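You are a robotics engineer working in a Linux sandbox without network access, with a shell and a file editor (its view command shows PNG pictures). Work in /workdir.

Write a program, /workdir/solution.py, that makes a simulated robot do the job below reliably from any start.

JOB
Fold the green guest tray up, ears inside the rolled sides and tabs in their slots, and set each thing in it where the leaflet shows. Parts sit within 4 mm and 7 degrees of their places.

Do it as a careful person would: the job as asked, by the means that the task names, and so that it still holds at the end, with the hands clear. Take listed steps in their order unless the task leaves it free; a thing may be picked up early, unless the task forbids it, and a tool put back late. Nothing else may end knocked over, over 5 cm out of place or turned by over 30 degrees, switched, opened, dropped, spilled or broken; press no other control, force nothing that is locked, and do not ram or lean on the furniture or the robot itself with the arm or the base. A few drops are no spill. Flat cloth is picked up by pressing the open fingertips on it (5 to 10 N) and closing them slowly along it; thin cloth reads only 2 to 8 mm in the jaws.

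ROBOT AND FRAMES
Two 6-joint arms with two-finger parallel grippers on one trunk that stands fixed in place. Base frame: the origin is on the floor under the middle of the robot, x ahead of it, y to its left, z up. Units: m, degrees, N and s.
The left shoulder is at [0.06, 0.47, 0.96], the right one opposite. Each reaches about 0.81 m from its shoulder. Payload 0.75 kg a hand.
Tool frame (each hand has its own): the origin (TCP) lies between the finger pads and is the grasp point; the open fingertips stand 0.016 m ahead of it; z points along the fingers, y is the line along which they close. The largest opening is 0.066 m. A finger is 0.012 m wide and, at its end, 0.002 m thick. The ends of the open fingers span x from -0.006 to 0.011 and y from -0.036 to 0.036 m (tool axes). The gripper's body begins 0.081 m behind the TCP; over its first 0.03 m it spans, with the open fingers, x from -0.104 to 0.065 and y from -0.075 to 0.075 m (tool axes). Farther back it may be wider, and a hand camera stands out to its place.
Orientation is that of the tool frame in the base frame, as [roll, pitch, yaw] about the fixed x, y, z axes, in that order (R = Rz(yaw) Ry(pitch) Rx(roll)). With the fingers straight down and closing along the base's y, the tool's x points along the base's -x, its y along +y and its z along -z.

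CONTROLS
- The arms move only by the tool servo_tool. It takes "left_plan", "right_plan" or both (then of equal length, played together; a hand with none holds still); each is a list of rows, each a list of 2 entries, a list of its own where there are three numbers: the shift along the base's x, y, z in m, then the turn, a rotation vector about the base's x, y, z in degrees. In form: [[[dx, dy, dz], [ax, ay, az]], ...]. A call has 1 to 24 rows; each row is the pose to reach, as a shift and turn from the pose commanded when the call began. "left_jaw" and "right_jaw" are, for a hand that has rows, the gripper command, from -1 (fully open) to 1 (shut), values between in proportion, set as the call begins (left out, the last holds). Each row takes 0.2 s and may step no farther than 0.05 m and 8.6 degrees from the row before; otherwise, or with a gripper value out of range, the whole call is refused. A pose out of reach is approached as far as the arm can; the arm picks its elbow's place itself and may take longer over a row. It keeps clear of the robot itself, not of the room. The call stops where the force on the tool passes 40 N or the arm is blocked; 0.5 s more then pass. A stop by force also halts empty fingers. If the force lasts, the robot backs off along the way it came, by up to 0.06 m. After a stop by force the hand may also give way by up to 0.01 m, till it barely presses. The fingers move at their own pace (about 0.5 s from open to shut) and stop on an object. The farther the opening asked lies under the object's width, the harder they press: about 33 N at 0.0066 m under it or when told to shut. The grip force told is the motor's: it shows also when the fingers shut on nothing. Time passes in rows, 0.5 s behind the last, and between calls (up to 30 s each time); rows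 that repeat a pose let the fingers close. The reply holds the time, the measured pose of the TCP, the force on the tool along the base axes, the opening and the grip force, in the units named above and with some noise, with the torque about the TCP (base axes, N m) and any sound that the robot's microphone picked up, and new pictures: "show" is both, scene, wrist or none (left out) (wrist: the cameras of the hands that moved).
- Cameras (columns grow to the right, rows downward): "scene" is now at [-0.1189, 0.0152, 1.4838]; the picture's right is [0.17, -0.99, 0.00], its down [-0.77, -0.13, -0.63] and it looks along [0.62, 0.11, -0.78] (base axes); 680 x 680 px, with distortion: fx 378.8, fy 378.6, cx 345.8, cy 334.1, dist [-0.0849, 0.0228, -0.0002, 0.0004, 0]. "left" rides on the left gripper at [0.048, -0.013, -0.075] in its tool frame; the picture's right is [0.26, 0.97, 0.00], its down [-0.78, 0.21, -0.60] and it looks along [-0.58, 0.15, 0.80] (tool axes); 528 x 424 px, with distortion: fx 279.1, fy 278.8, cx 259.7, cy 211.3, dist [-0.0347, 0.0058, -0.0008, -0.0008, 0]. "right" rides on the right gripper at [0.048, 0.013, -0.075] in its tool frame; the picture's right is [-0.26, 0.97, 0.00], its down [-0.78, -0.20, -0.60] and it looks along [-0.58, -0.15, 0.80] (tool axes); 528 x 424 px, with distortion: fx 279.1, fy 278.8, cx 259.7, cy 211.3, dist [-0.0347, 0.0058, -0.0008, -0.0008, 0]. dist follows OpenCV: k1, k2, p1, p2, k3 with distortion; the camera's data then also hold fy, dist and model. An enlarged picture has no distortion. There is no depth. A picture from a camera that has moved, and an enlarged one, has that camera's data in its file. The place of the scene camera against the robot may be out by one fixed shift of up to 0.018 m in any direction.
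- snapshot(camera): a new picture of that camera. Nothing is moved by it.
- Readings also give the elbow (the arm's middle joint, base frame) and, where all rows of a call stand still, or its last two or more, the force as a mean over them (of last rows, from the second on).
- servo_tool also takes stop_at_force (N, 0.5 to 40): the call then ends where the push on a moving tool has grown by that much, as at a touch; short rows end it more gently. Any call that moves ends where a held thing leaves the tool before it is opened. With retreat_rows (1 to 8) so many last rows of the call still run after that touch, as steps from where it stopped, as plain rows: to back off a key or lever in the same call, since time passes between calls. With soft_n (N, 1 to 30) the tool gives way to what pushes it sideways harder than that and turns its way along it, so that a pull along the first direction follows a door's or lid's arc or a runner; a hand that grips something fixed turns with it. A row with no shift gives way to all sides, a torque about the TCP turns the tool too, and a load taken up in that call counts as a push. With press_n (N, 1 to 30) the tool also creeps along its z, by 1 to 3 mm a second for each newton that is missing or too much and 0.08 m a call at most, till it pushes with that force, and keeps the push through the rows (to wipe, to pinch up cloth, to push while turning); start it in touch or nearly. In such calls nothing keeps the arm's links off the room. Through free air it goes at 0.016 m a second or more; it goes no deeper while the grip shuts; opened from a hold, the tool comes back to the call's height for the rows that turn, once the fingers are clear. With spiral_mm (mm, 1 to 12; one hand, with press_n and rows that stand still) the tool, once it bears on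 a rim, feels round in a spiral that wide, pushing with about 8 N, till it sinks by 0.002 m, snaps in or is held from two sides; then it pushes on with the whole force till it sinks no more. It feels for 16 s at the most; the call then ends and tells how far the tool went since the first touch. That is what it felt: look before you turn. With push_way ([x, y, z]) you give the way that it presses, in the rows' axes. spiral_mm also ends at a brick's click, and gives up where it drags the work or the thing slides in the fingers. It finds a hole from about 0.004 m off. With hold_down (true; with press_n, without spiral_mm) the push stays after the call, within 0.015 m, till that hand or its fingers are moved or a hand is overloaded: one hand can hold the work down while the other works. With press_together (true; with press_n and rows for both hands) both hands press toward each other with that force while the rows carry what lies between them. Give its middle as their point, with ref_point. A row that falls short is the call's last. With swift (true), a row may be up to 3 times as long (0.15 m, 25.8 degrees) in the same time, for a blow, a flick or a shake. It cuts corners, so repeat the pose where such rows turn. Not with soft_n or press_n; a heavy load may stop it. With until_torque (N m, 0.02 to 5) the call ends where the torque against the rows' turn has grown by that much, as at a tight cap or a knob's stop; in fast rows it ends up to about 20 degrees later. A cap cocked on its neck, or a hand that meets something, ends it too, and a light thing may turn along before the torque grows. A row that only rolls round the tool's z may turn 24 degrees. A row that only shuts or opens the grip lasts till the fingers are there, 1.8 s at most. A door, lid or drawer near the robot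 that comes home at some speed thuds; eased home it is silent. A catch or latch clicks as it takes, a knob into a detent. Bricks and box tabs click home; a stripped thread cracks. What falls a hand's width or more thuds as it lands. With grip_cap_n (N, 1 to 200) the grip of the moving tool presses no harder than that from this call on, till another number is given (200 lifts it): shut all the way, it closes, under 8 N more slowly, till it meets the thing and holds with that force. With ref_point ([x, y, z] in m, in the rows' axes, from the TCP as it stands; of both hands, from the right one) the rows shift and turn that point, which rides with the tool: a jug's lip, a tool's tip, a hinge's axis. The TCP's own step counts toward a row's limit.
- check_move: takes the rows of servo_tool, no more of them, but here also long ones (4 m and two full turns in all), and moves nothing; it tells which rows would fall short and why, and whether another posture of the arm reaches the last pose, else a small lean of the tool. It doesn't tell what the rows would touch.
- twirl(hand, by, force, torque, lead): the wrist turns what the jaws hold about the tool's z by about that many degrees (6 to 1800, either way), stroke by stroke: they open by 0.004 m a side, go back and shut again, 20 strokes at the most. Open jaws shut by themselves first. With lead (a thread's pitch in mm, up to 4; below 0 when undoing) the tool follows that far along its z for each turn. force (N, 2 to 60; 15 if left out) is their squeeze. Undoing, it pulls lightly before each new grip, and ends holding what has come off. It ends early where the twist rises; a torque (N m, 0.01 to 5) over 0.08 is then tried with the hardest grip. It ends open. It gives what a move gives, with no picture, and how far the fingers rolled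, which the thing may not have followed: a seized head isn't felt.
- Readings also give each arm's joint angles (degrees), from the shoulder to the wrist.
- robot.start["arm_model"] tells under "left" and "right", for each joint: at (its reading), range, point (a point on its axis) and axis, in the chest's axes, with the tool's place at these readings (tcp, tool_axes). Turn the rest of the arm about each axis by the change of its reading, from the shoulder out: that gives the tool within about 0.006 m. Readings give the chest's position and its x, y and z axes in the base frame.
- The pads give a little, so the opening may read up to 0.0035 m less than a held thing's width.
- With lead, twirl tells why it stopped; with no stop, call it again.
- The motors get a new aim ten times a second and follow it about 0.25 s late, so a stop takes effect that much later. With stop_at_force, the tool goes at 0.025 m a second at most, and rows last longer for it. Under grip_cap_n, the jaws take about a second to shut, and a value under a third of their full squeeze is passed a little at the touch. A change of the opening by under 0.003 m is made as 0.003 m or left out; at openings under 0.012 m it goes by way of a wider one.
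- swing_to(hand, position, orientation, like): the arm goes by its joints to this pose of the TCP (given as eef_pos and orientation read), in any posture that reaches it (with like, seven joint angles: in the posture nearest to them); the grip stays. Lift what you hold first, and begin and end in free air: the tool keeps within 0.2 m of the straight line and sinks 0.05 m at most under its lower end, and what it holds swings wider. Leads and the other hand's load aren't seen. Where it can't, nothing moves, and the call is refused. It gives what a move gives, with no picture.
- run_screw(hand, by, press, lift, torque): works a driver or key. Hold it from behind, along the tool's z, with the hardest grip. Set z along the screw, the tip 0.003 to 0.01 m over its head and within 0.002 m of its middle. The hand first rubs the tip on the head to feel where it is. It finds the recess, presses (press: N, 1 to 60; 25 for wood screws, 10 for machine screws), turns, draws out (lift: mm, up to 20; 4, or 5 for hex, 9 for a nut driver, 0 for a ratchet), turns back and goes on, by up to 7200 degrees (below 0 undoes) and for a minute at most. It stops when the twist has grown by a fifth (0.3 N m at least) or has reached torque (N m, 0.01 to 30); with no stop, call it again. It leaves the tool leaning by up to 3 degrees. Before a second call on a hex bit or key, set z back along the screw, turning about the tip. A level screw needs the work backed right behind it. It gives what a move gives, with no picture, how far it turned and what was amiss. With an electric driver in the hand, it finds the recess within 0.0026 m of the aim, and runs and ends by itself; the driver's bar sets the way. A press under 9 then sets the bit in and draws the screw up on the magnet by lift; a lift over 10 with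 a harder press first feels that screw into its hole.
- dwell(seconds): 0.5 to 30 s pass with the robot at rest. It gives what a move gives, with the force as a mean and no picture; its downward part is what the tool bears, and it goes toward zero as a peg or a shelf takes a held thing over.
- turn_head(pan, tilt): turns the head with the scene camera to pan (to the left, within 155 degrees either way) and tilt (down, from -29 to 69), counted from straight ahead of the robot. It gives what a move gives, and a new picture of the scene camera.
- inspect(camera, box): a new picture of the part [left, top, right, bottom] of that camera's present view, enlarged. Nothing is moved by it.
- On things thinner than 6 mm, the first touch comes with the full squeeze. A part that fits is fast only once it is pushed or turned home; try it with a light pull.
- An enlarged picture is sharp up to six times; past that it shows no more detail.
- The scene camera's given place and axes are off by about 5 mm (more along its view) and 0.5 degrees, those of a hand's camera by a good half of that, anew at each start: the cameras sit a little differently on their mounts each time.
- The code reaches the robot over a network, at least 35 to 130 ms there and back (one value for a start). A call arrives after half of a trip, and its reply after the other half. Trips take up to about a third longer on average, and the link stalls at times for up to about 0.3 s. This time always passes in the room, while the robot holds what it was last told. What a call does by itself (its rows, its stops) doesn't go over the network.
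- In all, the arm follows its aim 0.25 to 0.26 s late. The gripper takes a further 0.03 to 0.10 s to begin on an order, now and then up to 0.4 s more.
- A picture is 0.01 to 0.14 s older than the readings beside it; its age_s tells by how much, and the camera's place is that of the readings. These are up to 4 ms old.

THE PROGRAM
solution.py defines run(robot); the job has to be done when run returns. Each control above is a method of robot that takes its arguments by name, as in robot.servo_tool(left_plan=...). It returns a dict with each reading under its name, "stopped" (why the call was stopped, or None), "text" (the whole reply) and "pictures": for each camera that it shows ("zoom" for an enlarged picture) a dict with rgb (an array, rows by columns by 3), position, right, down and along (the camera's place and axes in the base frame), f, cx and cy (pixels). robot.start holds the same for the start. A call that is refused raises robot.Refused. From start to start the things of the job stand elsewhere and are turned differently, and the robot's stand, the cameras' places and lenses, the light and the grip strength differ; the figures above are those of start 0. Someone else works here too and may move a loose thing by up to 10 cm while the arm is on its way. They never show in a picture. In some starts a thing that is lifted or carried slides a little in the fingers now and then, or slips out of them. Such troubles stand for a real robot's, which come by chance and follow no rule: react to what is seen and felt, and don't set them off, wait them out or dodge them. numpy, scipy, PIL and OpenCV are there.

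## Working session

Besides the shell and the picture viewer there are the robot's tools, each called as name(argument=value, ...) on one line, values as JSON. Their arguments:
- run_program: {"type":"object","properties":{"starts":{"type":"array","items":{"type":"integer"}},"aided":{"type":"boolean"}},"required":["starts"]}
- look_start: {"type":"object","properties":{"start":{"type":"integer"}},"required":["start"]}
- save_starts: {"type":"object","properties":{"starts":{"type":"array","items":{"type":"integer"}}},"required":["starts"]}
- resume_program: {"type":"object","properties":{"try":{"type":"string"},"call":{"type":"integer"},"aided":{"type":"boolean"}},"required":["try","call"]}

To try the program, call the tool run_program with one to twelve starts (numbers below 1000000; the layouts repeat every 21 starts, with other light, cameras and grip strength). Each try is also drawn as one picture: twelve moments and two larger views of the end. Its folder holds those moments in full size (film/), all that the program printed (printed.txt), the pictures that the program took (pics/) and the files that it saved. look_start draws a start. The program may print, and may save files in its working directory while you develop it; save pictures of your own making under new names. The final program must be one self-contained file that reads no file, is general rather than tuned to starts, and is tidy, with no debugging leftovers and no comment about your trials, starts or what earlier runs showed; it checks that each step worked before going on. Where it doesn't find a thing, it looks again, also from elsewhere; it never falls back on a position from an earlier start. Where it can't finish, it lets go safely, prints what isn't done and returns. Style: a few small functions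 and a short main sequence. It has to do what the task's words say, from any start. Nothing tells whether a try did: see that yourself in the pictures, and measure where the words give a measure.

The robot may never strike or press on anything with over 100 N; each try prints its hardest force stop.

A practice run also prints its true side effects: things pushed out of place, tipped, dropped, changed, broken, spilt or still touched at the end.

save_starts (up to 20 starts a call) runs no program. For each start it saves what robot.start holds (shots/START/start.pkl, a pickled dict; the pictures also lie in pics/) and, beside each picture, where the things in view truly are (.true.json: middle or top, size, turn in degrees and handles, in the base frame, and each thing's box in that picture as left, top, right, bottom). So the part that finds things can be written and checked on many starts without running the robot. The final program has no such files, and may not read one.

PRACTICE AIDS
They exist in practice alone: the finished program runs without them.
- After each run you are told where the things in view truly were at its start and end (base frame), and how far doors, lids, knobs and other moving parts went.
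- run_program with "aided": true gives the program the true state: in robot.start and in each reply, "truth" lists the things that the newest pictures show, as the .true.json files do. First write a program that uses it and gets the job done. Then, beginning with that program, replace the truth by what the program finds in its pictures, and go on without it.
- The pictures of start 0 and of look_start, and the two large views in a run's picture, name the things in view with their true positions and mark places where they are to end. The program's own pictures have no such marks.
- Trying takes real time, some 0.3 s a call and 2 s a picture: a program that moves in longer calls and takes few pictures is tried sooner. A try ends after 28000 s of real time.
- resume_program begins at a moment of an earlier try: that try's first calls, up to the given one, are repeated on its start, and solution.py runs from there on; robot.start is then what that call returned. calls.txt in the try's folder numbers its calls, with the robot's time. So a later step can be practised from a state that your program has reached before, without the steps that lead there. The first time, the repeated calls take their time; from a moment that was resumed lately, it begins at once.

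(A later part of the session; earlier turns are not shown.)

View /workdir/pics/m.png

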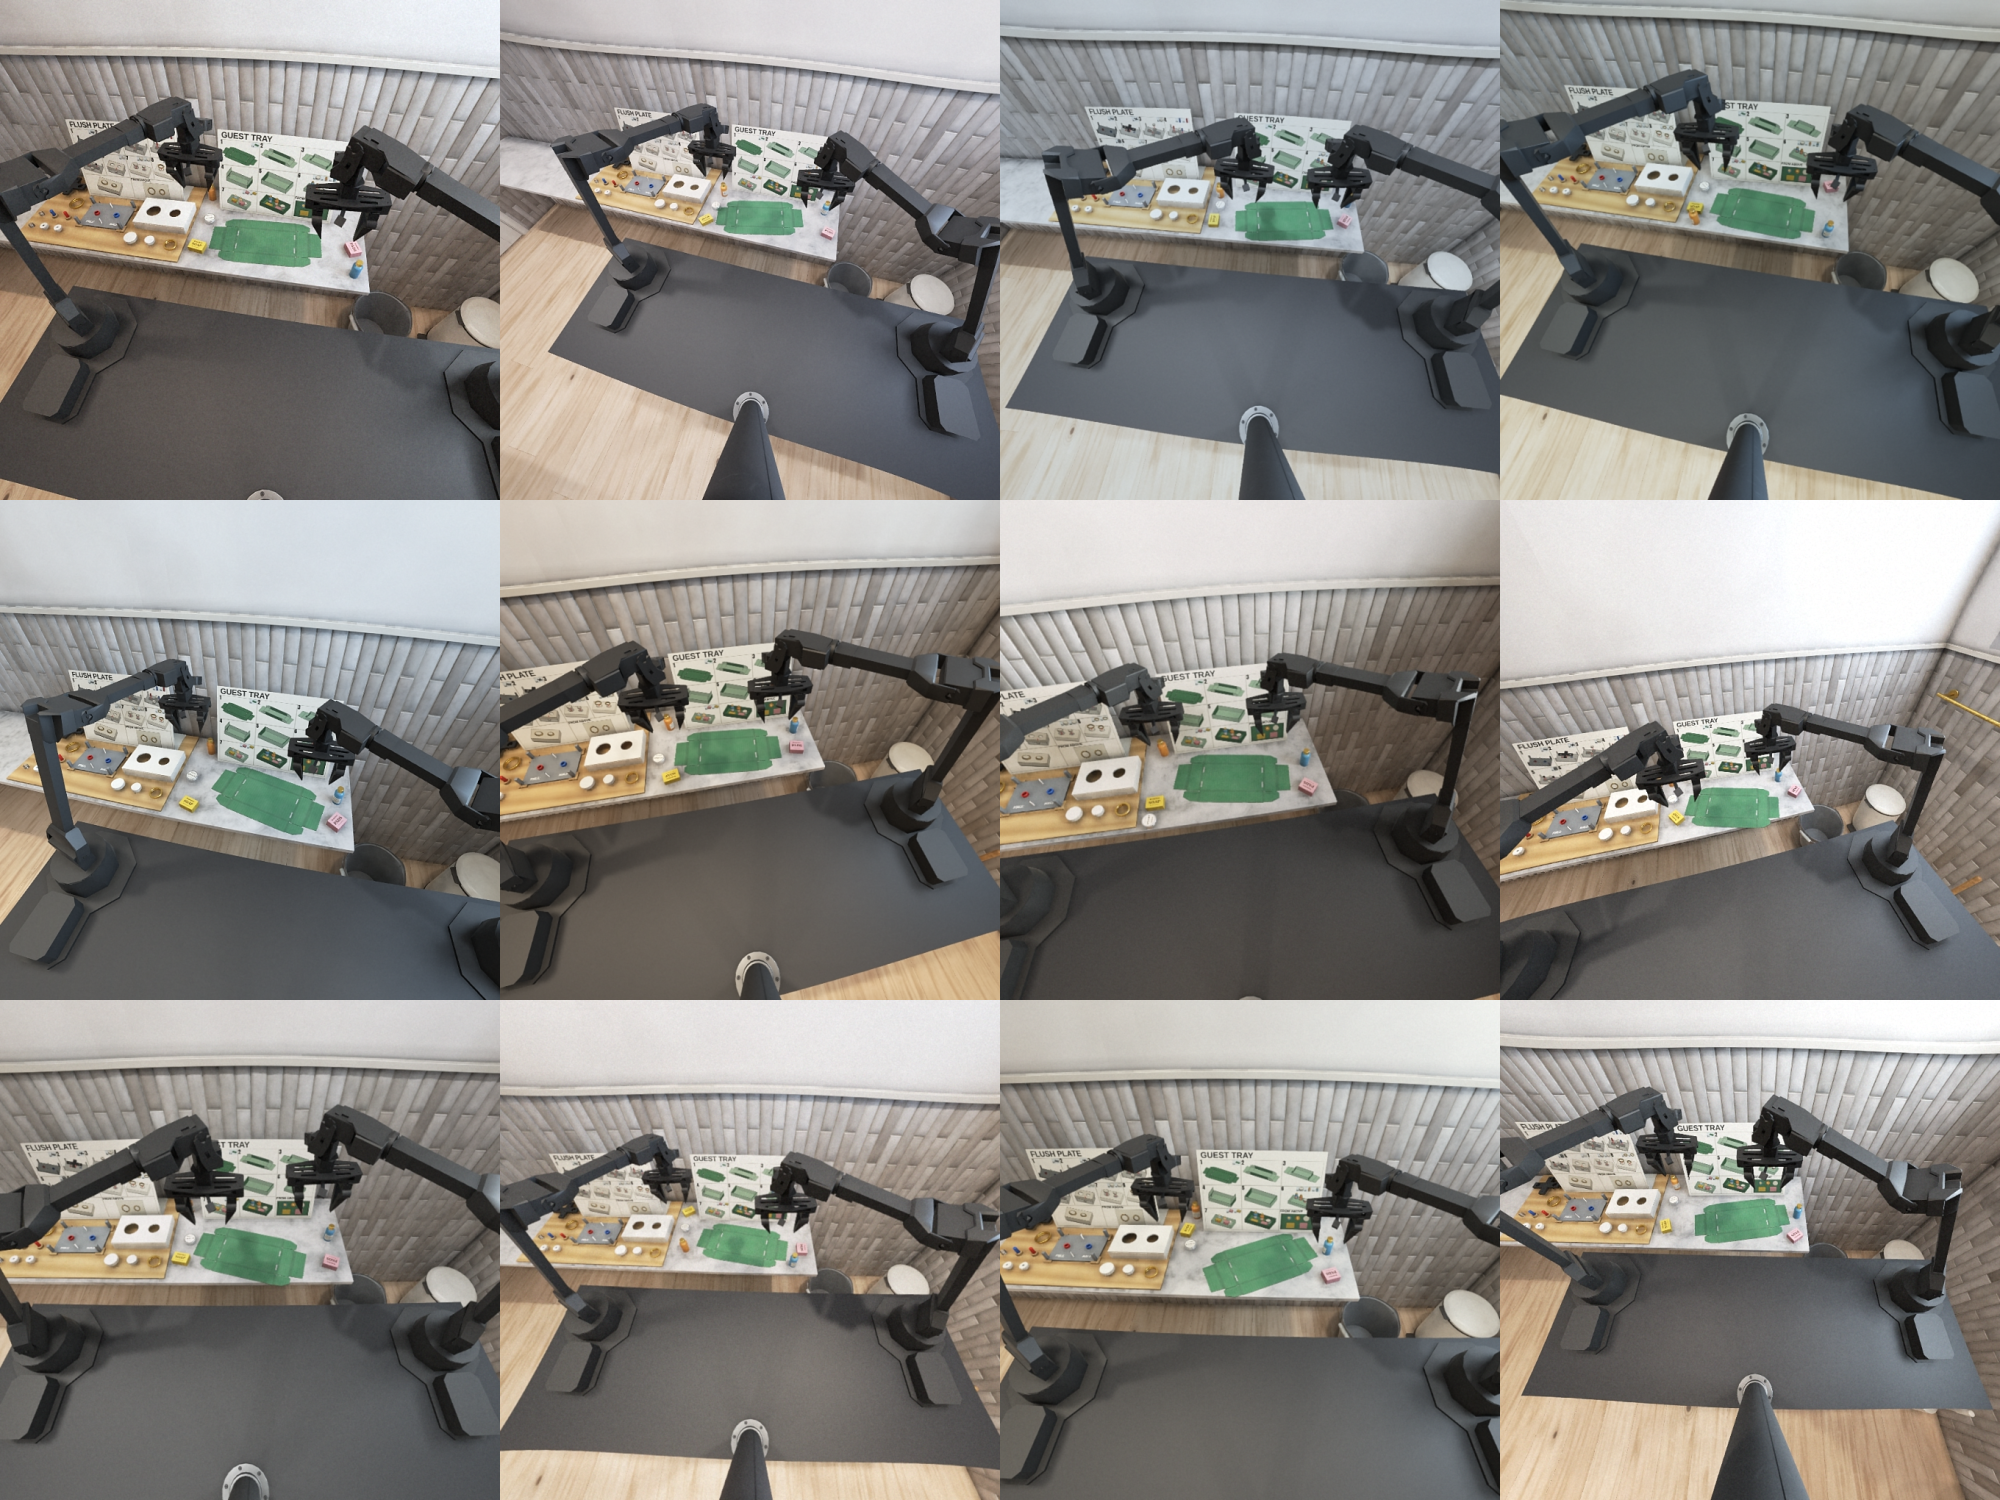

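```bash
cd /workdir && cat > solution.py <<'E'
import numpy as np, cv2, pickle
def proj(p,P):
    d=np.array(P)-p['position']
    x,y,z=d@p['right'],d@p['down'],d@p['along']
    return p['cx']+p['f']*x/z,p['cy']+p['f']*y/z
def run(robot):
    print(robot.start.get('truth'))
    n=8
    r=robot.servo_tool(left_plan=[[[-0.1*(i+1)/n,0.15*(i+1)/n,0.05*(i+1)/n],[0,0,0]] for i in range(n)],right_plan=[[[0,-0.3*(i+1)/n,0.03*(i+1)/n],[0,0,0]] for i in range(n)],show='scene')
    print(r['text'])
    r=robot.inspect(camera='scene',box=[285,165,490,310])
    print(r['text'])
    r=robot.inspect(camera='scene',box=[385,240,490,310])
    r=robot.inspect(camera='scene',box=[290,185,400,270])
    r=robot.inspect(camera='scene',box=[380,185,490,270])
    r=robot.inspect(camera='scene',box=[275,285,445,375])
    r=robot.inspect(camera='scene',box=[275,290,345,365])
    print(r['text'], r.keys(), r['truth'])
    print({k:v for k,v in r['pictures']['zoom'].items() if k!='rgb'}, r['pictures']['zoom']['rgb'].shape)
E
```

```text
(no output)
```

run_program(starts=[0], aided=true)

```text
start 0: the program ran to its end; ended at 3 s after 7 calls; force stops 0; side effects: none; picture: runs/003_start0/film.png
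truly, at the start (base frame, m): green guest tray middle [0.501, 0.098, 0.741], turned -87.0 degrees; mouthwash middle [0.408, -0.202, 0.776], turned 123.0 degrees; hand lotion middle [0.691, 0.339, 0.776], turned 162.0 degrees; guest soap middle [0.435, 0.325, 0.751], turned -99.0 degrees; cotton pad box middle [0.506, -0.201, 0.752], turned -158.0 degrees; lip balm tin middle [0.567, 0.317, 0.75], turned -67.0 degrees; green guest tray left front ear middle [0.419, 0.221, 0.741], turned to -0.0 degrees (shut 90.0, open 0.0); green guest tray left inner wall middle [0.492, 0.271, 0.741], turned to -0.0 degrees (shut 90.0, open 0.0); green guest tray left wall top middle [0.493, 0.248, 0.741], turned to -0.0 degrees (shut 90.0, open 0.0); green guest tray left outer wall middle [0.495, 0.225, 0.741], turned to 0.0 degrees (shut 90.0, open 0.0); small trim ring middle [0.422, 0.419, 0.754], turned -90.0 degrees; green guest tray left back ear middle [0.57, 0.229, 0.741], turned to 0.0 degrees (shut 90.0, open 0.0); green guest tray front wall middle [0.424, 0.094, 0.741], turned to -0.0 degrees (shut 90.0, open 0.0); small flush button middle [0.422, 0.492, 0.761], turned -90.0 degrees; cover plate middle [0.546, 0.481, 0.767], turned -90.0 degrees; green guest tray right front ear middle [0.433, -0.033, 0.741], turned to 0.0 degrees (shut 90.0, open 0.0)
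truly, at the end (base frame, m): green guest tray middle [0.501, 0.098, 0.741], turned -87.0 degrees; mouthwash middle [0.408, -0.202, 0.776], turned 123.0 degrees; hand lotion middle [0.691, 0.339, 0.776], turned 162.0 degrees; guest soap middle [0.435, 0.325, 0.751], turned -99.0 degrees; cotton pad box middle [0.506, -0.201, 0.752], turned -158.0 degrees; lip balm tin middle [0.567, 0.317, 0.75], turned -67.0 degrees; small flush button middle [0.422, 0.492, 0.761], turned -90.0 degrees; small trim ring middle [0.422, 0.419, 0.754], turned -90.0 degrees; large flush button middle [0.422, 0.565, 0.761], turned -90.0 degrees; cover plate middle [0.546, 0.481, 0.767], turned -90.0 degrees; green guest tray left front ear middle [0.419, 0.221, 0.741], turned to -0.0 degrees (shut 90.0, open 0.0); green guest tray left inner wall middle [0.492, 0.271, 0.741], turned to -0.0 degrees (shut 90.0, open 0.0); green guest tray left wall top middle [0.493, 0.248, 0.741], turned to -0.0 degrees (shut 90.0, open 0.0); green guest tray left outer wall middle [0.495, 0.225, 0.741], turned to 0.0 degrees (shut 90.0, open 0.0)
truly, parts that move: green guest tray left front ear turns from 90 (shut) to 0 (open) degrees: -0 at the start, -0 to -0 on the way, -0 at the end; green guest tray left inner wall turns from 90 (shut) to 0 (open) degrees: -0 at the start, -0 to -0 on the way, -0 at the end; green guest tray left wall top turns from 90 (shut) to 0 (open) degrees: -0 at the start, -0 to -0 on the way, -0 at the end; green guest tray left outer wall turns from 90 (shut) to 0 (open) degrees: 0 at the start, 0 to 0 on the way, 0 at the end; green guest tray left back ear turns from 90 (shut) to 0 (open) degrees: 0 at the start, 0 to 0 on the way, 0 at the end; green guest tray front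 wall turns from 90 (shut) to 0 (open) degrees: -0 at the start, -0 to -0 on the way, -0 at the end; green guest tray right front ear turns from 90 (shut) to 0 (open) degrees: 0 at the start, 0 to 0 on the way, 0 at the end
98, 0.741], 'size': [0.211, 0.112, 0.002], 'yaw': -87.0, 'tilt': 0, 'foot_top_z': [0.74, 0.742]}, {'name': 'mouthwash', 'centre': [0.408, -0.202, 0.776], 'size': [0.031, 0.031, 0.072], 'yaw': 123.0, 'tilt': 0, 'foot_top_z': [0.74, 0.812]}, {'name': 'hand lotion', 'centre': [0.691, 0.339, 0.776], 'size': [0.031, 0.031, 0.072], 'yaw': 162.0, 'tilt': 0, 'foot_top_z': [0.74, 0.812]}, {'name': 'guest soap', 'centre': [0.435, 0.325, 0.751], 'size': [0.054, 0.038, 0.022], 'yaw': -99.0, 'tilt': 0, 'foot_top_z': [0.74, 0.762]}, {'name': 'cotton pad box', 'centre': [0.506, -0.201, 0.752], 'size': [0.05, 0.042, 0.024], 'yaw': -158.0, 'tilt': 0, 'foot_top_z': [0.74, 0.764]}, {'name': 'lip balm tin', 'centre': [0.567, 0.317, 0.75], 'size': [0.043, 0.043, 0.02], 'yaw': -67.0, 'tilt': 0, 'foot_top_z': [0.74, 0.76]}, {'name': 'small flush button', 'centre': [0.422, 0.492, 0.761], 'size': [0.034, 0.034, 0.024], 'yaw': -90.0, 'tilt': 0, 'foot_top_z': [0.749, 0.773]}, {'name': 'small trim ring', 'centre': [0.422, 0.419, 0.754], 'size': [0.046, 0.046, 0.011], 'yaw': -90.0, 'tilt': 0, 'foot_top_z': [0.749, 0.76]}, {'name': 'large flush button', 'centre': [0.422, 0.565, 0.761], 'size': [0.046, 0.046, 0.024], 'yaw': -90.0, 'tilt': 0, 'foot_top_z': [0.749, 0.773]}, {'name': 'cover plate', 'centre': [0.546, 0.481, 0.767], 'size': [0.196, 0.13, 0.037], 'yaw': -90.0, 'tilt': 0, 'foot_top_z': [0.749, 0.786]}, {'name': 'green guest tray left front ear', 'centre': [0.419, 0.221, 0.741], 'handles': [[0.422, 0.241, 0.741]], 'moves': 'turns', 'axis': [1.0, 0.05, 0.0], 'pivot': [0.418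, 0.197, 0.741], 'now': -0.0, 'shut_open': [90.0, 0.0]}, {'name': 'green guest tray left inner wall', 'centre': [0.492, 0.271, 0.741], 'handles': [[0.491, 0.284, 0.741]], 'moves': 'turns', 'axis': [1.0, 0.05, 0.0], 'pivot': [0.493, 0.25, 0.741], 'now': -0.0, 'shut_open': [90.0, 0.0]}, {'name': 'green guest tray left wall top', 'centre': [0.493, 0.248, 0.741], 'moves': 'turns', 'axis': [1.0, 0.05, 0.0], 'pivot': [0.494, 0.245, 0.741], 'now': -0.0, 'shut_open': [90.0, 0.0]}, {'name': 'green guest tray left outer wall', 'centre': [0.495, 0.225, 0.741], 'moves': 'turns', 'axis': [1.0, 0.05, 0.0], 'pivot': [0.496, 0.203, 0.741], 'now': 0.0, 'shut_open': [90.0, 0.0]}]
{'position': array([-0.1189,  0.0152,  1.4838]), 'right': array([ 0.1702, -0.9854,  0.    ]), 'down': array([-0.7677, -0.1326, -0.627 ]), 'along': array([ 0.6178,  0.1067, -0.7791]), 'f': 3418.9, 'cx': 664.5, 'cy': 400.1, 'age_s': 0.092} (680, 680, 3)
```

```bash
cd /workdir && ls -R runs/003_start0; cat runs/003_start0/calls.txt; head -c 1500 runs/003_start0/printed.txt
```

```text
runs/003_start0:
calls.txt
film
film.png
pics
printed.txt
solution.py

runs/003_start0/film:
00_0s.png
01_0s.png
02_0s.png
03_2s.png
04_2s.png
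05_2s.png
06_2s.png
07_2s.png
08_2s.png
09_3s.png
10_3s.png
11_3s.png

runs/003_start0/pics:
000_left.json
000_left.png
000_right.json
000_right.png
000_scene.json
000_scene.png
001_scene.json
001_scene.png
002_zoom.json
002_zoom.png
003_zoom.json
003_zoom.png
004_zoom.json
004_zoom.png
005_zoom.json
005_zoom.png
006_zoom.json
006_zoom.png
007_zoom.json
007_zoom.png
1 2.2 s servo_tool
2 2.3 s inspect
3 2.3 s inspect
4 2.4 s inspect
5 2.5 s inspect
6 2.5 s inspect
7 2.6 s inspect
[{'name': 'green guest tray', 'centre': [0.501, 0.098, 0.741], 'size': [0.211, 0.112, 0.002], 'yaw': -87.0, 'tilt': 0, 'foot_top_z': [0.74, 0.742]}, {'name': 'mouthwash', 'centre': [0.408, -0.202, 0.776], 'size': [0.031, 0.031, 0.072], 'yaw': 123.0, 'tilt': 0, 'foot_top_z': [0.74, 0.812]}, {'name': 'hand lotion', 'centre': [0.691, 0.339, 0.776], 'size': [0.031, 0.031, 0.072], 'yaw': 162.0, 'tilt': 0, 'foot_top_z': [0.74, 0.812]}, {'name': 'guest soap', 'centre': [0.435, 0.325, 0.751], 'size': [0.054, 0.038, 0.022], 'yaw': -99.0, 'tilt': 0, 'foot_top_z': [0.74, 0.762]}, {'name': 'cotton pad box', 'centre': [0.506, -0.201, 0.752], 'size': [0.05, 0.042, 0.024], 'yaw': -158.0, 'tilt': 0, 'foot_top_z': [0.74, 0.764]}, {'name': 'lip balm tin', 'centre': [0.567, 0.317, 0.75], 'size': [0.043, 0.043, 0.02], 'yaw': -67.0, 'tilt': 0, 'foot_top_z': [0.74, 0.76]}, {'name': 'green guest tray left front ear', 'centre': [0.419, 0.221, 0.741], 'handles': [[0.422, 0.241, 0.741]], 'moves': 'turns', 'axis': [1.0, 0.05, 0.0], 'pivot': [0.418, 0.197, 0.741], 'now': -0.0, 'shut_open': [90.0, 0.0]}, {'name': 'green guest tray left inner wall', 'centre': [0.492, 0.271, 0.741], 'handles': [[0.491, 0.284, 0.741]], 'moves': 'turns', 'axis': [1.0, 0.05, 0.0], 'pivot': [0.493, 0.25, 0.741], 'now': -0.0, 'shut_open': [90.0, 0.0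]}, {'name': 'green guest tray left wall top', 'centre': [0.493, 0.248, 0.741], 'moves': 'turns', 'axis': [1.0, 0.05, 0.0], 'pivot': [0.494, 0.245, 0.741], 'now': -0.0, 'shut_open': 
```

View /workdir/runs/003_start0/pics/002_zoom.png

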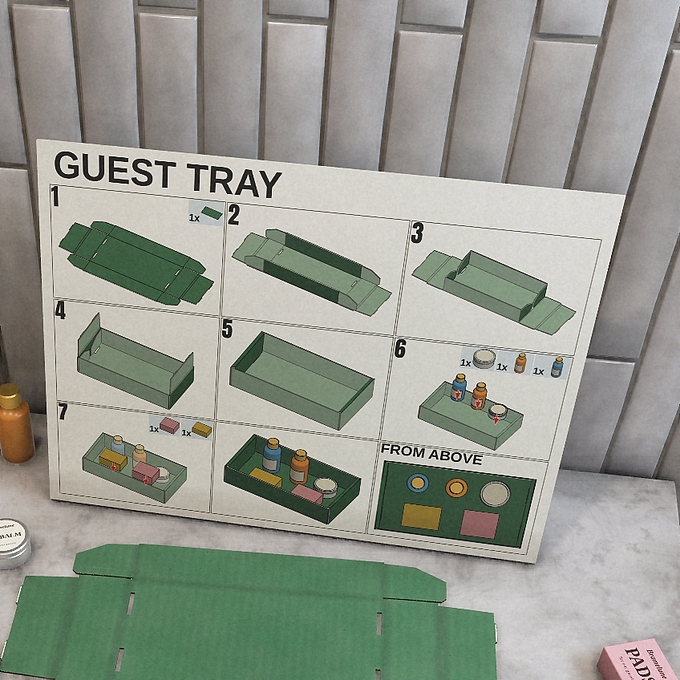

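View /workdir/runs/003_start0/pics/003_zoom.png

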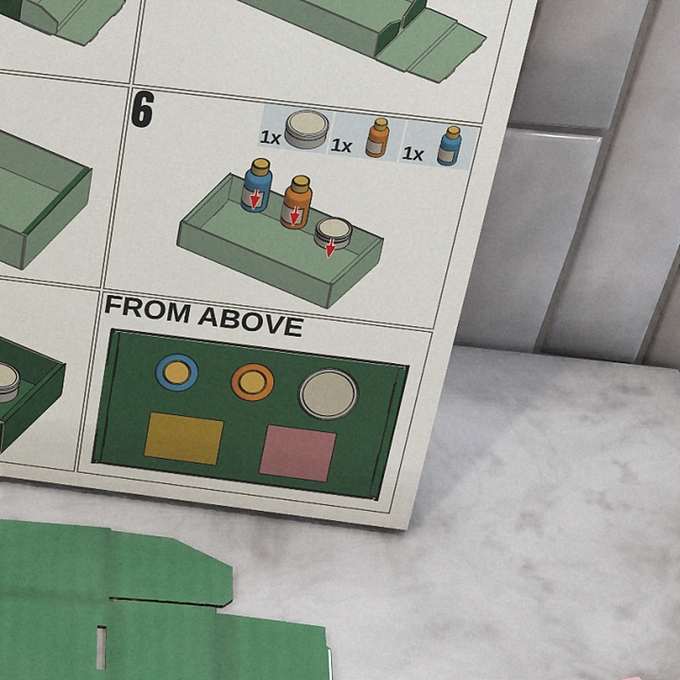

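View /workdir/runs/003_start0/pics/006_zoom.png

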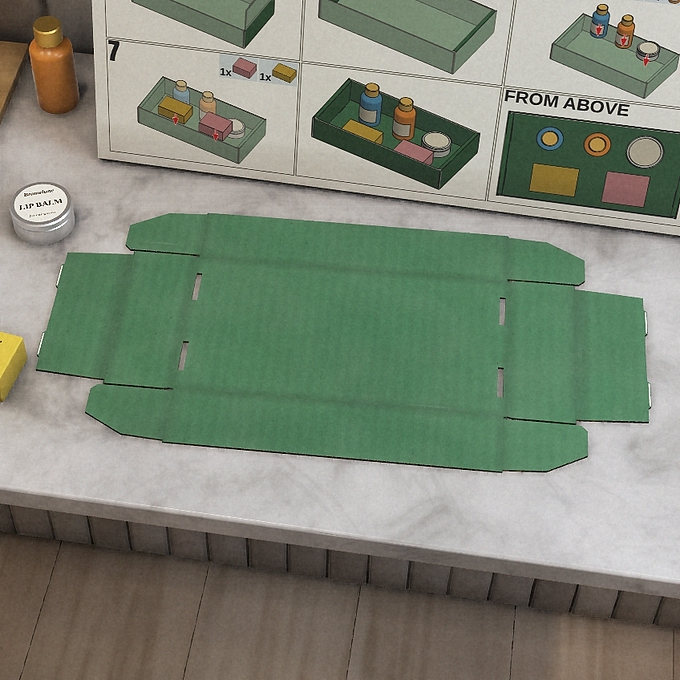

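View /workdir/runs/003_start0/film.png

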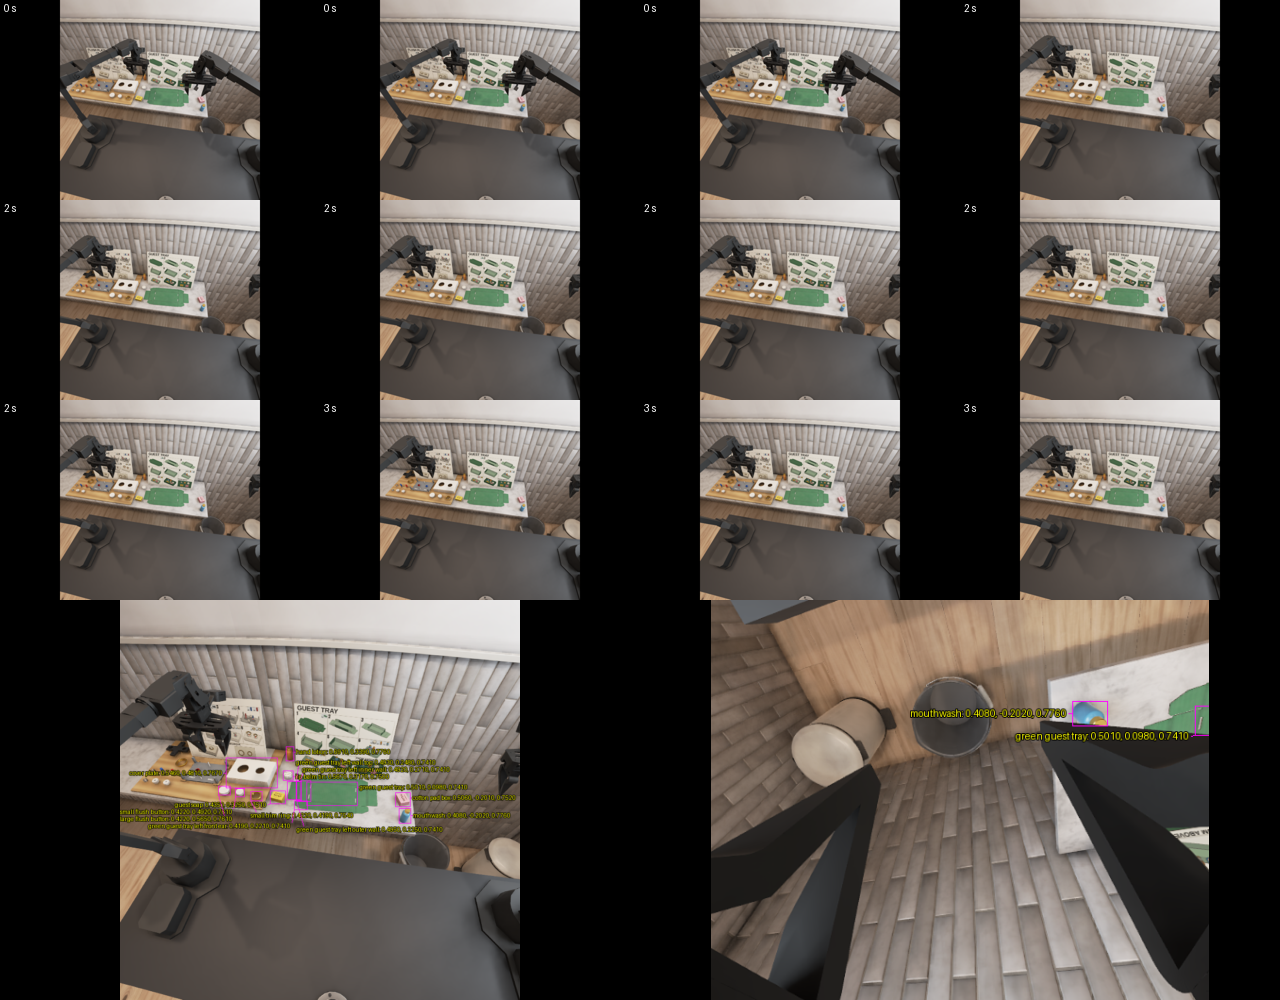

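```bash
cd /workdir && mkdir -p dev && cat > dev/lib.py <<'E'
import numpy as np, cv2, pickle, os
from scipy.spatial.transform import Rotation as Rot
np.set_printoptions(precision=4, suppress=True, linewidth=160)
H=('left','right')
def unit(v):
    v=np.asarray(v,float); return v/np.linalg.norm(v)
def rv(axis,deg): return Rot.from_rotvec(unit(axis)*np.radians(deg)).as_matrix()
def frame(z,y):
    z=unit(z); y=np.asarray(y,float); y=unit(y-z*(y@z)); return np.column_stack([np.cross(y,z),y,z])
def proj(p,P):
    d=np.atleast_2d(P)-p['position']
    x,y,z=d@p['right'],d@p['down'],d@p['along']
    x=x/z;y=y/z
    if 'dist' in p:
        k1,k2,p1,p2,k3=p['dist']; r=x*x+y*y; s=1+k1*r+k2*r*r+k3*r**3
        x,y=x*s+2*p1*x*y+p2*(r+2*x*x), y*s+p1*(r+2*y*y)+2*p2*x*y
    return np.c_[p['cx']+p['f']*x,p['cy']+p.get('fy',p['f'])*y]
class Bot:
    def __init__(s,robot):
        s.robot=robot; s.r=robot.start; s.truth={}; s.cams={}; s.note(robot.start)
    def note(s,r):
        if 'left_eef_pos' in r: s.r=r
        for t in r.get('truth') or []: s.truth[t['name'].replace('green guest ','')]=t
        for k,v in (r.get('pictures') or {}).items():
            if k!='zoom': s.cams[k]=v
        return r
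    def pos(s,h): return np.array(s.r[h+'_eef_pos'])
    def R(s,h): return Rot.from_euler('xyz',s.r[h+'_orientation'],degrees=True).as_matrix()
    def F(s,h): return np.array(s.r[h+'_ft_force'])
    def tip(s,h): return s.pos(h)+0.016*s.R(h)[:,2]
    def servo(s,**k): return s.note(s.robot.servo_tool(**k))
    def shift(s,h,d,rot=(0,0,0),n=None,step=0.02,hold=0,jaw=None,**k):
        d=np.array(d,float); rot=np.array(rot,float)
        n=n or max(1,int(np.ceil(max(np.linalg.norm(d)/step,np.linalg.norm(rot)/8))))
        rows=[[list(d*(i+1)/n),list(rot*(i+1)/n)] for i in range(n)]
        rows+=rows[-1:]*hold
        k[h+'_plan']=rows
        if jaw is not None: k[h+'_jaw']=jaw
        return s.servo(**k)
    def go(s,h,tip,R=None,step=0.03,it=1,jaw=None,**k):
        for _ in range(it):
            R_=s.R(h) if R is None else R
            d=np.array(tip)-0.016*R_[:,2]-s.pos(h); rot=Rot.from_matrix(R_@s.R(h).T).as_rotvec(degrees=True)
            n=max(1,int(np.ceil(max(np.linalg.norm(d)/step,np.linalg.norm(rot)/8))))
            m=int(np.ceil(n/24))
            for j in range(m): r=s.shift(h,d/m,rot/m,n=int(np.ceil(n/m)),jaw=jaw,**k)
        return r
    def say(s,h,tag=''):
        print(tag,h,'t',s.r['clock'],'tip',s.tip(h),'z',s.R(h)[:,2],'F',s.F(h),'op',s.r[h+'_opening'],'stop',s.r['stopped'])
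    def zoom(s,P,size=0.15,cam='scene'):
        p=s.cams[cam]; u,v=proj(p,P)[0]; w=p['f']*size/((np.array(P)-p['position'])@p['along'])/2
        return s.note(s.robot.inspect(camera=cam,box=[int(u-w),int(v-w),int(u+w),int(v+w)]))['pictures']['zoom']
    def angles(s,tag=''):
        t=s.truth.get('tray',{})
        print(tag,'tray',t.get('centre'),t.get('yaw'),t.get('tilt'),{''.join(w[0] for w in k.split()[1:]):v['now'] for k,v in sorted(s.truth.items()) if 'now' in v})
E
cat > mk.sh <<'E'
#!/bin/bash
cat dev/lib.py dev/$1.py > solution.py
E
chmod +x mk.sh
cat > dev/e1.py <<'E'
def run(robot):
    b=Bot(robot); print(os.getcwd(), os.path.exists('/workdir/dev/lib.py'))
    b.go('right',[0.3,-0.25,0.95],jaw=1); b.say('right')
    R=frame([0,0,-1],[0,1,0])
    for i in range(3):
        b.go('left',[0.395,0.30,0.85],R,jaw=1); b.say('left')
    for i in range(3):
        b.go('left',[0.39,0.12,0.78],R,jaw=1); b.say('left')
    b.zoom([0.39,0.12,0.80],0.2)
    r=b.shift('left',[0,0,-0.06],n=12,stop_at_force=5); b.say('left'); print(r['text'])
    b.zoom([0.39,0.12,0.76],0.1)
    for i in range(5):
        r=b.shift('left',[0,0,-0.002],n=1,hold=2); b.say('left')
    for i in range(8):
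        r=b.shift('left',[0,0,0.002],n=1,hold=2); b.say('left')
    b.note(robot.snapshot(camera='left'))
    b.go('left',[0.39,0.12,0.78],frame([0,0,-1],[1,0,0]),jaw=1); b.say('left')
    b.zoom([0.39,0.12,0.80],0.2)
    b.go('left',[0.39,0.12,0.78],frame([0,0,-1],[0,1,0]),jaw=-1); b.say('left')
    b.zoom([0.39,0.12,0.80],0.2)
    b.note(robot.snapshot(camera='left'))
    b.angles()
E
./mk.sh e1
```

```text
(no output)
```

run_program(starts=[0], aided=true)

```text
start 0: the program ran to its end; ended at 33 s after 29 calls; force stops 0; side effects: none; picture: runs/004_start0/film.png
truly, at the start (base frame, m): green guest tray middle [0.501, 0.098, 0.741], turned -87.0 degrees; mouthwash middle [0.408, -0.202, 0.776], turned 123.0 degrees; hand lotion middle [0.691, 0.339, 0.776], turned 162.0 degrees; guest soap middle [0.435, 0.325, 0.751], turned -99.0 degrees; cotton pad box middle [0.506, -0.201, 0.752], turned -158.0 degrees; lip balm tin middle [0.567, 0.317, 0.75], turned -67.0 degrees; green guest tray left front ear middle [0.419, 0.221, 0.741], turned to -0.0 degrees (shut 90.0, open 0.0); green guest tray left inner wall middle [0.492, 0.271, 0.741], turned to -0.0 degrees (shut 90.0, open 0.0); green guest tray left wall top middle [0.493, 0.248, 0.741], turned to -0.0 degrees (shut 90.0, open 0.0); green guest tray left outer wall middle [0.495, 0.225, 0.741], turned to 0.0 degrees (shut 90.0, open 0.0); small trim ring middle [0.422, 0.419, 0.754], turned -90.0 degrees; green guest tray left back ear middle [0.57, 0.229, 0.741], turned to 0.0 degrees (shut 90.0, open 0.0); green guest tray front wall middle [0.424, 0.094, 0.741], turned to -0.0 degrees (shut 90.0, open 0.0); small flush button middle [0.422, 0.492, 0.761], turned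 -90.0 degrees; cover plate middle [0.546, 0.481, 0.767], turned -90.0 degrees; green guest tray right front ear middle [0.433, -0.033, 0.741], turned to 0.0 degrees (shut 90.0, open 0.0)
truly, at the end (base frame, m): green guest tray middle [0.501, 0.098, 0.741], turned -87.0 degrees; mouthwash middle [0.408, -0.202, 0.776], turned 123.0 degrees; hand lotion middle [0.691, 0.339, 0.776], turned 162.0 degrees; guest soap middle [0.435, 0.325, 0.751], turned -99.0 degrees; cotton pad box middle [0.506, -0.201, 0.752], turned -158.0 degrees; lip balm tin middle [0.567, 0.317, 0.75], turned -67.0 degrees; green guest tray front wall middle [0.424, 0.094, 0.741], turned to -0.0 degrees (shut 90.0, open 0.0); green guest tray left front ear middle [0.419, 0.221, 0.741], turned to -0.0 degrees (shut 90.0, open 0.0); green guest tray right front ear middle [0.433, -0.033, 0.741], turned to 0.0 degrees (shut 90.0, open 0.0); green guest tray left outer wall middle [0.495, 0.225, 0.741], turned to 0.0 degrees (shut 90.0, open 0.0); green guest tray left wall top middle [0.493, 0.248, 0.741], turned to -0.0 degrees (shut 90.0, open 0.0); green guest tray right outer wall middle [0.508, -0.029, 0.741], turned to 0.0 degrees (shut 90.0, open 0.0); green guest tray back wall middle [0.578, 0.102, 0.741], turned to -0.0 degrees (shut 90.0, open 0.0); green guest tray left inner wall middle [0.492, 0.271, 0.741], turned to -0.0 degrees (shut 90.0, open 0.0); green guest tray right wall top middle [0.509, -0.052, 0.741], turned to -0.0 degrees (shut 90.0, open 0.0); green guest tray left back ear middle [0.57, 0.229, 0.741], turned to 0.0 degrees (shut 90.0, open 0.0)
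truly, parts that move: green guest tray left front ear turns from 90 (shut) to 0 (open) degrees: -0 at the start, -0 to -0 on the way, -0 at the end; green guest tray left inner wall turns from 90 (shut) to 0 (open) degrees: -0 at the start, -0 to -0 on the way, -0 at the end; green guest tray left wall top turns from 90 (shut) to 0 (open) degrees: -0 at the start, -0 to -0 on the way, -0 at the end; green guest tray left outer wall turns from 90 (shut) to 0 (open) degrees: 0 at the start, 0 to 0 on the way, 0 at the end; green guest tray left back ear turns from 90 (shut) to 0 (open) degrees: 0 at the start, 0 to 0 on the way, 0 at the end; green guest tray front wall turns from 90 (shut) to 0 (open) degrees: -0 at the start, -0 to -0 on the way, -0 at the end; green guest tray right front ear turns from 90 (shut) to 0 (open) degrees: 0 at the start, 0 to 0 on the way, 0 at the end; green guest tray right outer wall turns from 90 (shut) to 0 (open) degrees: 0 at the start, 0 to 0 on the way, 0 at the end
g: 0.0
left_grip_force: 25.4
left_joint angles: [46.7, 42.7, 0.0, 85.4, -0.1, 51.7, 46.8]
left_elbow: [0.229, 0.29, 1.1402]
right_eef_pos: [0.2977, -0.2513, 0.9672]
right_orientation: [-179.4, -1.0, -179.7]
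right_ft_force: [1.0, 1.3, 0.3]
right_ft_torque: [-0.05, 0.21, 0.0]
right_opening: 0.0
right_grip_force: 23.5
right_joint angles: [42.5, -3.2, 0.0, 111.8, 0.2, 72.5, 42.0]
right_elbow: [0.092, -0.4409, 1.263]
left joints allow a turn about the tool's z of: [220.0, -130.0]
chest position: [0.0, 0.0, 0.9599]
chest axes: [[1.0, 0.0, 0.0001], [0.0, 1.0, 0.0], [-0.0001, 0.0, 1.0]]
head pan, tilt: [9.8, 51.2]
stopped in row 11 (left hand): the force on the tool changed by as much as was asked; the commanded pose now lies on the row's line, as far along as the tool got
 left t 12.8 tip [0.3919 0.1182 0.7392] z [ 0.0035 -0.     -1.    ] F [-2.5  1.4  1.5] op 0.0 stop None
 left t 14.0 tip [0.3919 0.1181 0.7392] z [ 0.0035 -0.     -1.    ] F [-4.9  4.5  3.4] op 0.0 stop None
 left t 15.1 tip [0.392  0.1182 0.7392] z [ 0.0035 -0.     -1.    ] F [-2.9  1.8  7. ] op 0.0 stop None
 left t 16.3 tip [0.392  0.1181 0.7392] z [ 0.0035 -0.     -1.    ] F [-3.6  3.   9.4] op 0.0 stop None
 left t 17.4 tip [0.3921 0.1181 0.7392] z [ 0.0035 -0.     -1.    ] F [-4.1  5.2 13.5] op 0.0 stop None
 left t 18.6 tip [0.3921 0.1181 0.7391] z [ 0.0035 -0.     -1.    ] F [-3.9  5.  11. ] op 0.0 stop None
 left t 19.8 tip [0.392  0.1181 0.7391] z [ 0.0035 -0.     -1.    ] F [-3.1  4.5  8.8] op 0.0 stop None
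 left t 20.9 tip [0.392  0.1181 0.7392] z [ 0.0035  0.0017 -1.    ] F [-1.9  1.9  5.4] op 0.0 stop None
 left t 22.1 tip [0.3919 0.1181 0.7392] z [ 0.0035  0.0017 -1.    ] F [ 0.2 -0.5  1.8] op 0.0 stop None
 left t 23.2 tip [0.3915 0.1186 0.7392] z [ 0.0017  0.0035 -1.    ] F [ 1.2 -0.8 -1.4] op 0.0 stop None
 left t 24.4 tip [0.3907 0.1192 0.7392] z [-0.0017  0.007  -1.    ] F [ 0.7 -1.4 -1.8] op 0.0 stop None
 left t 25.6 tip [0.39   0.12   0.7394] z [-0.0052  0.0105 -0.9999] F [ 0.1 -0.5 -2.2] op 0.0 stop None
 left t 26.7 tip [0.3896 0.1203 0.7397] z [-0.007   0.014  -0.9999] F [ 0.7 -1.7 -1.7] op 0.0 stop None
 left t 29.7 tip [0.386  0.1223 0.774 ] z [-0.054   0.0175 -0.9984] F [ 0.2  0.8 -5.5] op 0.0 stop None
 left t 32.8 tip [0.392  0.1207 0.7851] z [ 0.009   0.0558 -0.9984] F [-2.3  3.3 -2.4] op 0.0658 stop None
 tray [0.501, 0.098, 0.741] -87.0 0 {'bw': -0.0, 'fw': -0.0, 'lbe': 0.0, 'lfe': -0.0, 'liw': -0.0, 'low': 0.0, 'lwt': -0.0, 'rfe': 0.0, 'row': 0.0, 'rwt': -0.0}
```

```bash
cd /workdir; head -22 runs/004_start0/printed.txt; ls runs/004_start0/pics; cat > dev/mont.py <<'E'
import sys,cv2,numpy as np,glob
# usage: mont.py cols size files...
c=int(sys.argv[1]); S=int(sys.argv[2]); fs=sys.argv[3:]
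ims=[]
for f in fs:
    im=cv2.imread(f); h,w=im.shape[:2]; k=S/max(h,w); im=cv2.resize(im,(int(w*k),int(h*k)),interpolation=cv2.INTER_AREA if k<1 else cv2.INTER_CUBIC)
    o=np.zeros((S,S,3),np.uint8); o[:im.shape[0],:im.shape[1]]=im
    cv2.putText(o,f.split('/')[-1][:-4],(4,14),0,0.45,(0,255,255),1); ims.append(o)
while len(ims)%c: ims.append(np.zeros((S,S,3),np.uint8))
cv2.imwrite('/workdir/pics/m.png',np.vstack([np.hstack(ims[i:i+c]) for i in range(0,len(ims),c)]))
E
python3 dev/mont.py 3 480 $(ls runs/004_start0/pics/*.png | grep -v 000_)
```

```text
/workdir/runs/004_start0 True
 right t 2.0 tip [ 0.2987 -0.2506  0.9518] z [-0.0174 -0.0123 -0.9998] F [5.8 5.4 0.2] op 0.0 stop None
 left t 3.7 tip [0.3949 0.2995 0.8565] z [ 0.007  -0.0018 -1.    ] F [ 1.  -0.9  2.5] op 0.0 stop None
 left t 4.5 tip [0.3944 0.3008 0.8499] z [ 0.007  -0.0017 -1.    ] F [ 2.  -0.3  3.3] op 0.0 stop None
 left t 5.2 tip [0.3915 0.3023 0.8456] z [-0.014   0.0053 -0.9999] F [-6.5  3.7  0.3] op 0.0 stop None
 left t 7.2 tip [0.39   0.1214 0.7784] z [ 0.0035 -0.0035 -1.    ] F [-5.5  5.9  1.4] op 0.0 stop None
 left t 8.0 tip [0.3911 0.1205 0.7799] z [ 0.0017  0.0018 -1.    ] F [-5.6  5.9  0.9] op 0.0 stop None
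 left t 8.7 tip [0.3906 0.12   0.7801] z [-0.      0.0017 -1.    ] F [-7.4  6.8  1.5] op 0.0 stop None
 left t 11.6 tip [0.392  0.118  0.7391] z [ 0.0035 -0.     -1.    ] F [ 0.7 -2.3  1.7] op 0.0 stop stopped in row 11 (left hand): the force on the tool changed by as much as was asked; the commanded pose now lies on the row's line, as far along as the tool got
clock: 11.6
left_eef_pos: [0.3919, 0.118, 0.7551]
left_orientation: [-180.0, 0.2, -180.0]
left_ft_force: [0.7, -2.3, 1.7]
left_ft_torque: [-0.04, -0.13, -0.09]
left_opening: 0.0
left_grip_force: 25.4
left_joint angles: [46.7, 42.7, 0.0, 85.4, -0.1, 51.7, 46.8]
left_elbow: [0.229, 0.29, 1.1402]
right_eef_pos: [0.2977, -0.2513, 0.9672]
right_orientation: [-179.4, -1.0, -179.7]
right_ft_force: [1.0, 1.3, 0.3]
right_ft_torque: [-0.05, 0.21, 0.0]
000_left.json
000_left.png
000_right.json
000_right.png
000_scene.json
000_scene.png
009_zoom.json
009_zoom.png
012_zoom.json
012_zoom.png
028_left.json
028_left.png
031_zoom.json
031_zoom.png
033_zoom.json
033_zoom.png
034_left.json
034_left.png
```

View /workdir/pics/m.png

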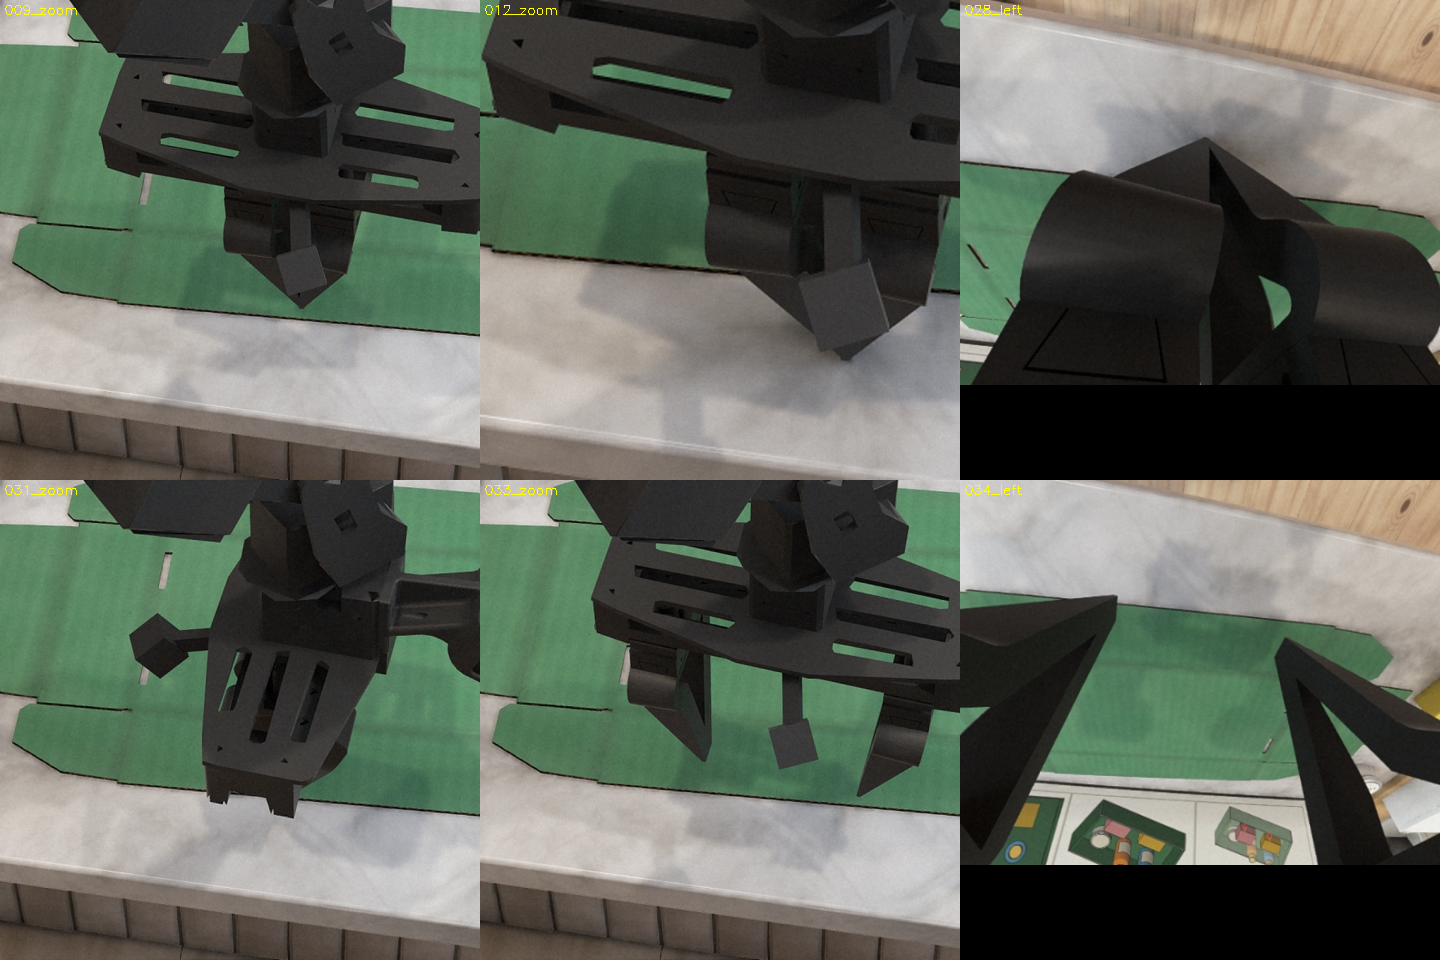

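```bash
cd /workdir && cat >> dev/lib.py <<'E'
def ik(h,tip,R):
    """joint angles (pan, shoulder, elbow, roll, pitch) and wrist distance"""
    sg=1 if h=='left' else -1
    S=np.array([0.06,0.47*sg,0.96]); W=np.array(tip)-0.216*R[:,2]; d=W-S; D=np.linalg.norm(d)
    a,c=0.3058,0.300
    if D>a+c: return D,None
    r=np.hypot(d[0],d[1]); u=np.array([d[0]/r,d[1]/r,0]); el=np.arctan2(d[2],r)+np.arccos((a*a+D*D-c*c)/(2*a*D))
    E=S+a*(np.cos(el)*u+np.sin(el)*np.array([0,0,1])); f=(W-E)/c
    return D,dict(E=E,W=W,bend=np.degrees(np.arccos(f@R[:,2])),sh=90-np.degrees(el))
E
cat > dev/e2.py <<'E'
def run(robot):
    b=Bot(robot)
    b.go('right',[0.3,-0.25,0.95],jaw=1)
    C=b.cams['scene']['position']; P=np.array([0.33,0.1,1.08]); v=unit(P-C)
    z=unit(np.cross(v,[0,0,-1])); z=z*np.sign(-z[1]); print(z)
    out=[]
    R=frame(z,np.cross(z,v))
    print(R)
    for it in range(3): b.go('left',P,R,jaw=1)
    b.say('left')
    out.append((b.zoom(P-0.08*z,0.25),b.r)); out.append((b.zoom(P-0.03*z,0.09),b.r))
    b.go('left',P,R,jaw=-1); b.go('left',P,R)
    out.append((b.zoom(P-0.05*z,0.15),b.r))
    R=rv(z,-90)@R
    for it in range(3): b.go('left',P,R,jaw=1)
    b.say('left')
    out.append((b.zoom(P-0.08*z,0.25),b.r)); out.append((b.zoom(P-0.03*z,0.09),b.r))
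    R=rv(z,45)@R
    for it in range(2): b.go('left',P,R,jaw=-1)
    out.append((b.zoom(P-0.04*z,0.13),b.r))
    pickle.dump(out,open('out.pkl','wb'))
E
./mk.sh e2
```

```text
(no output)
```

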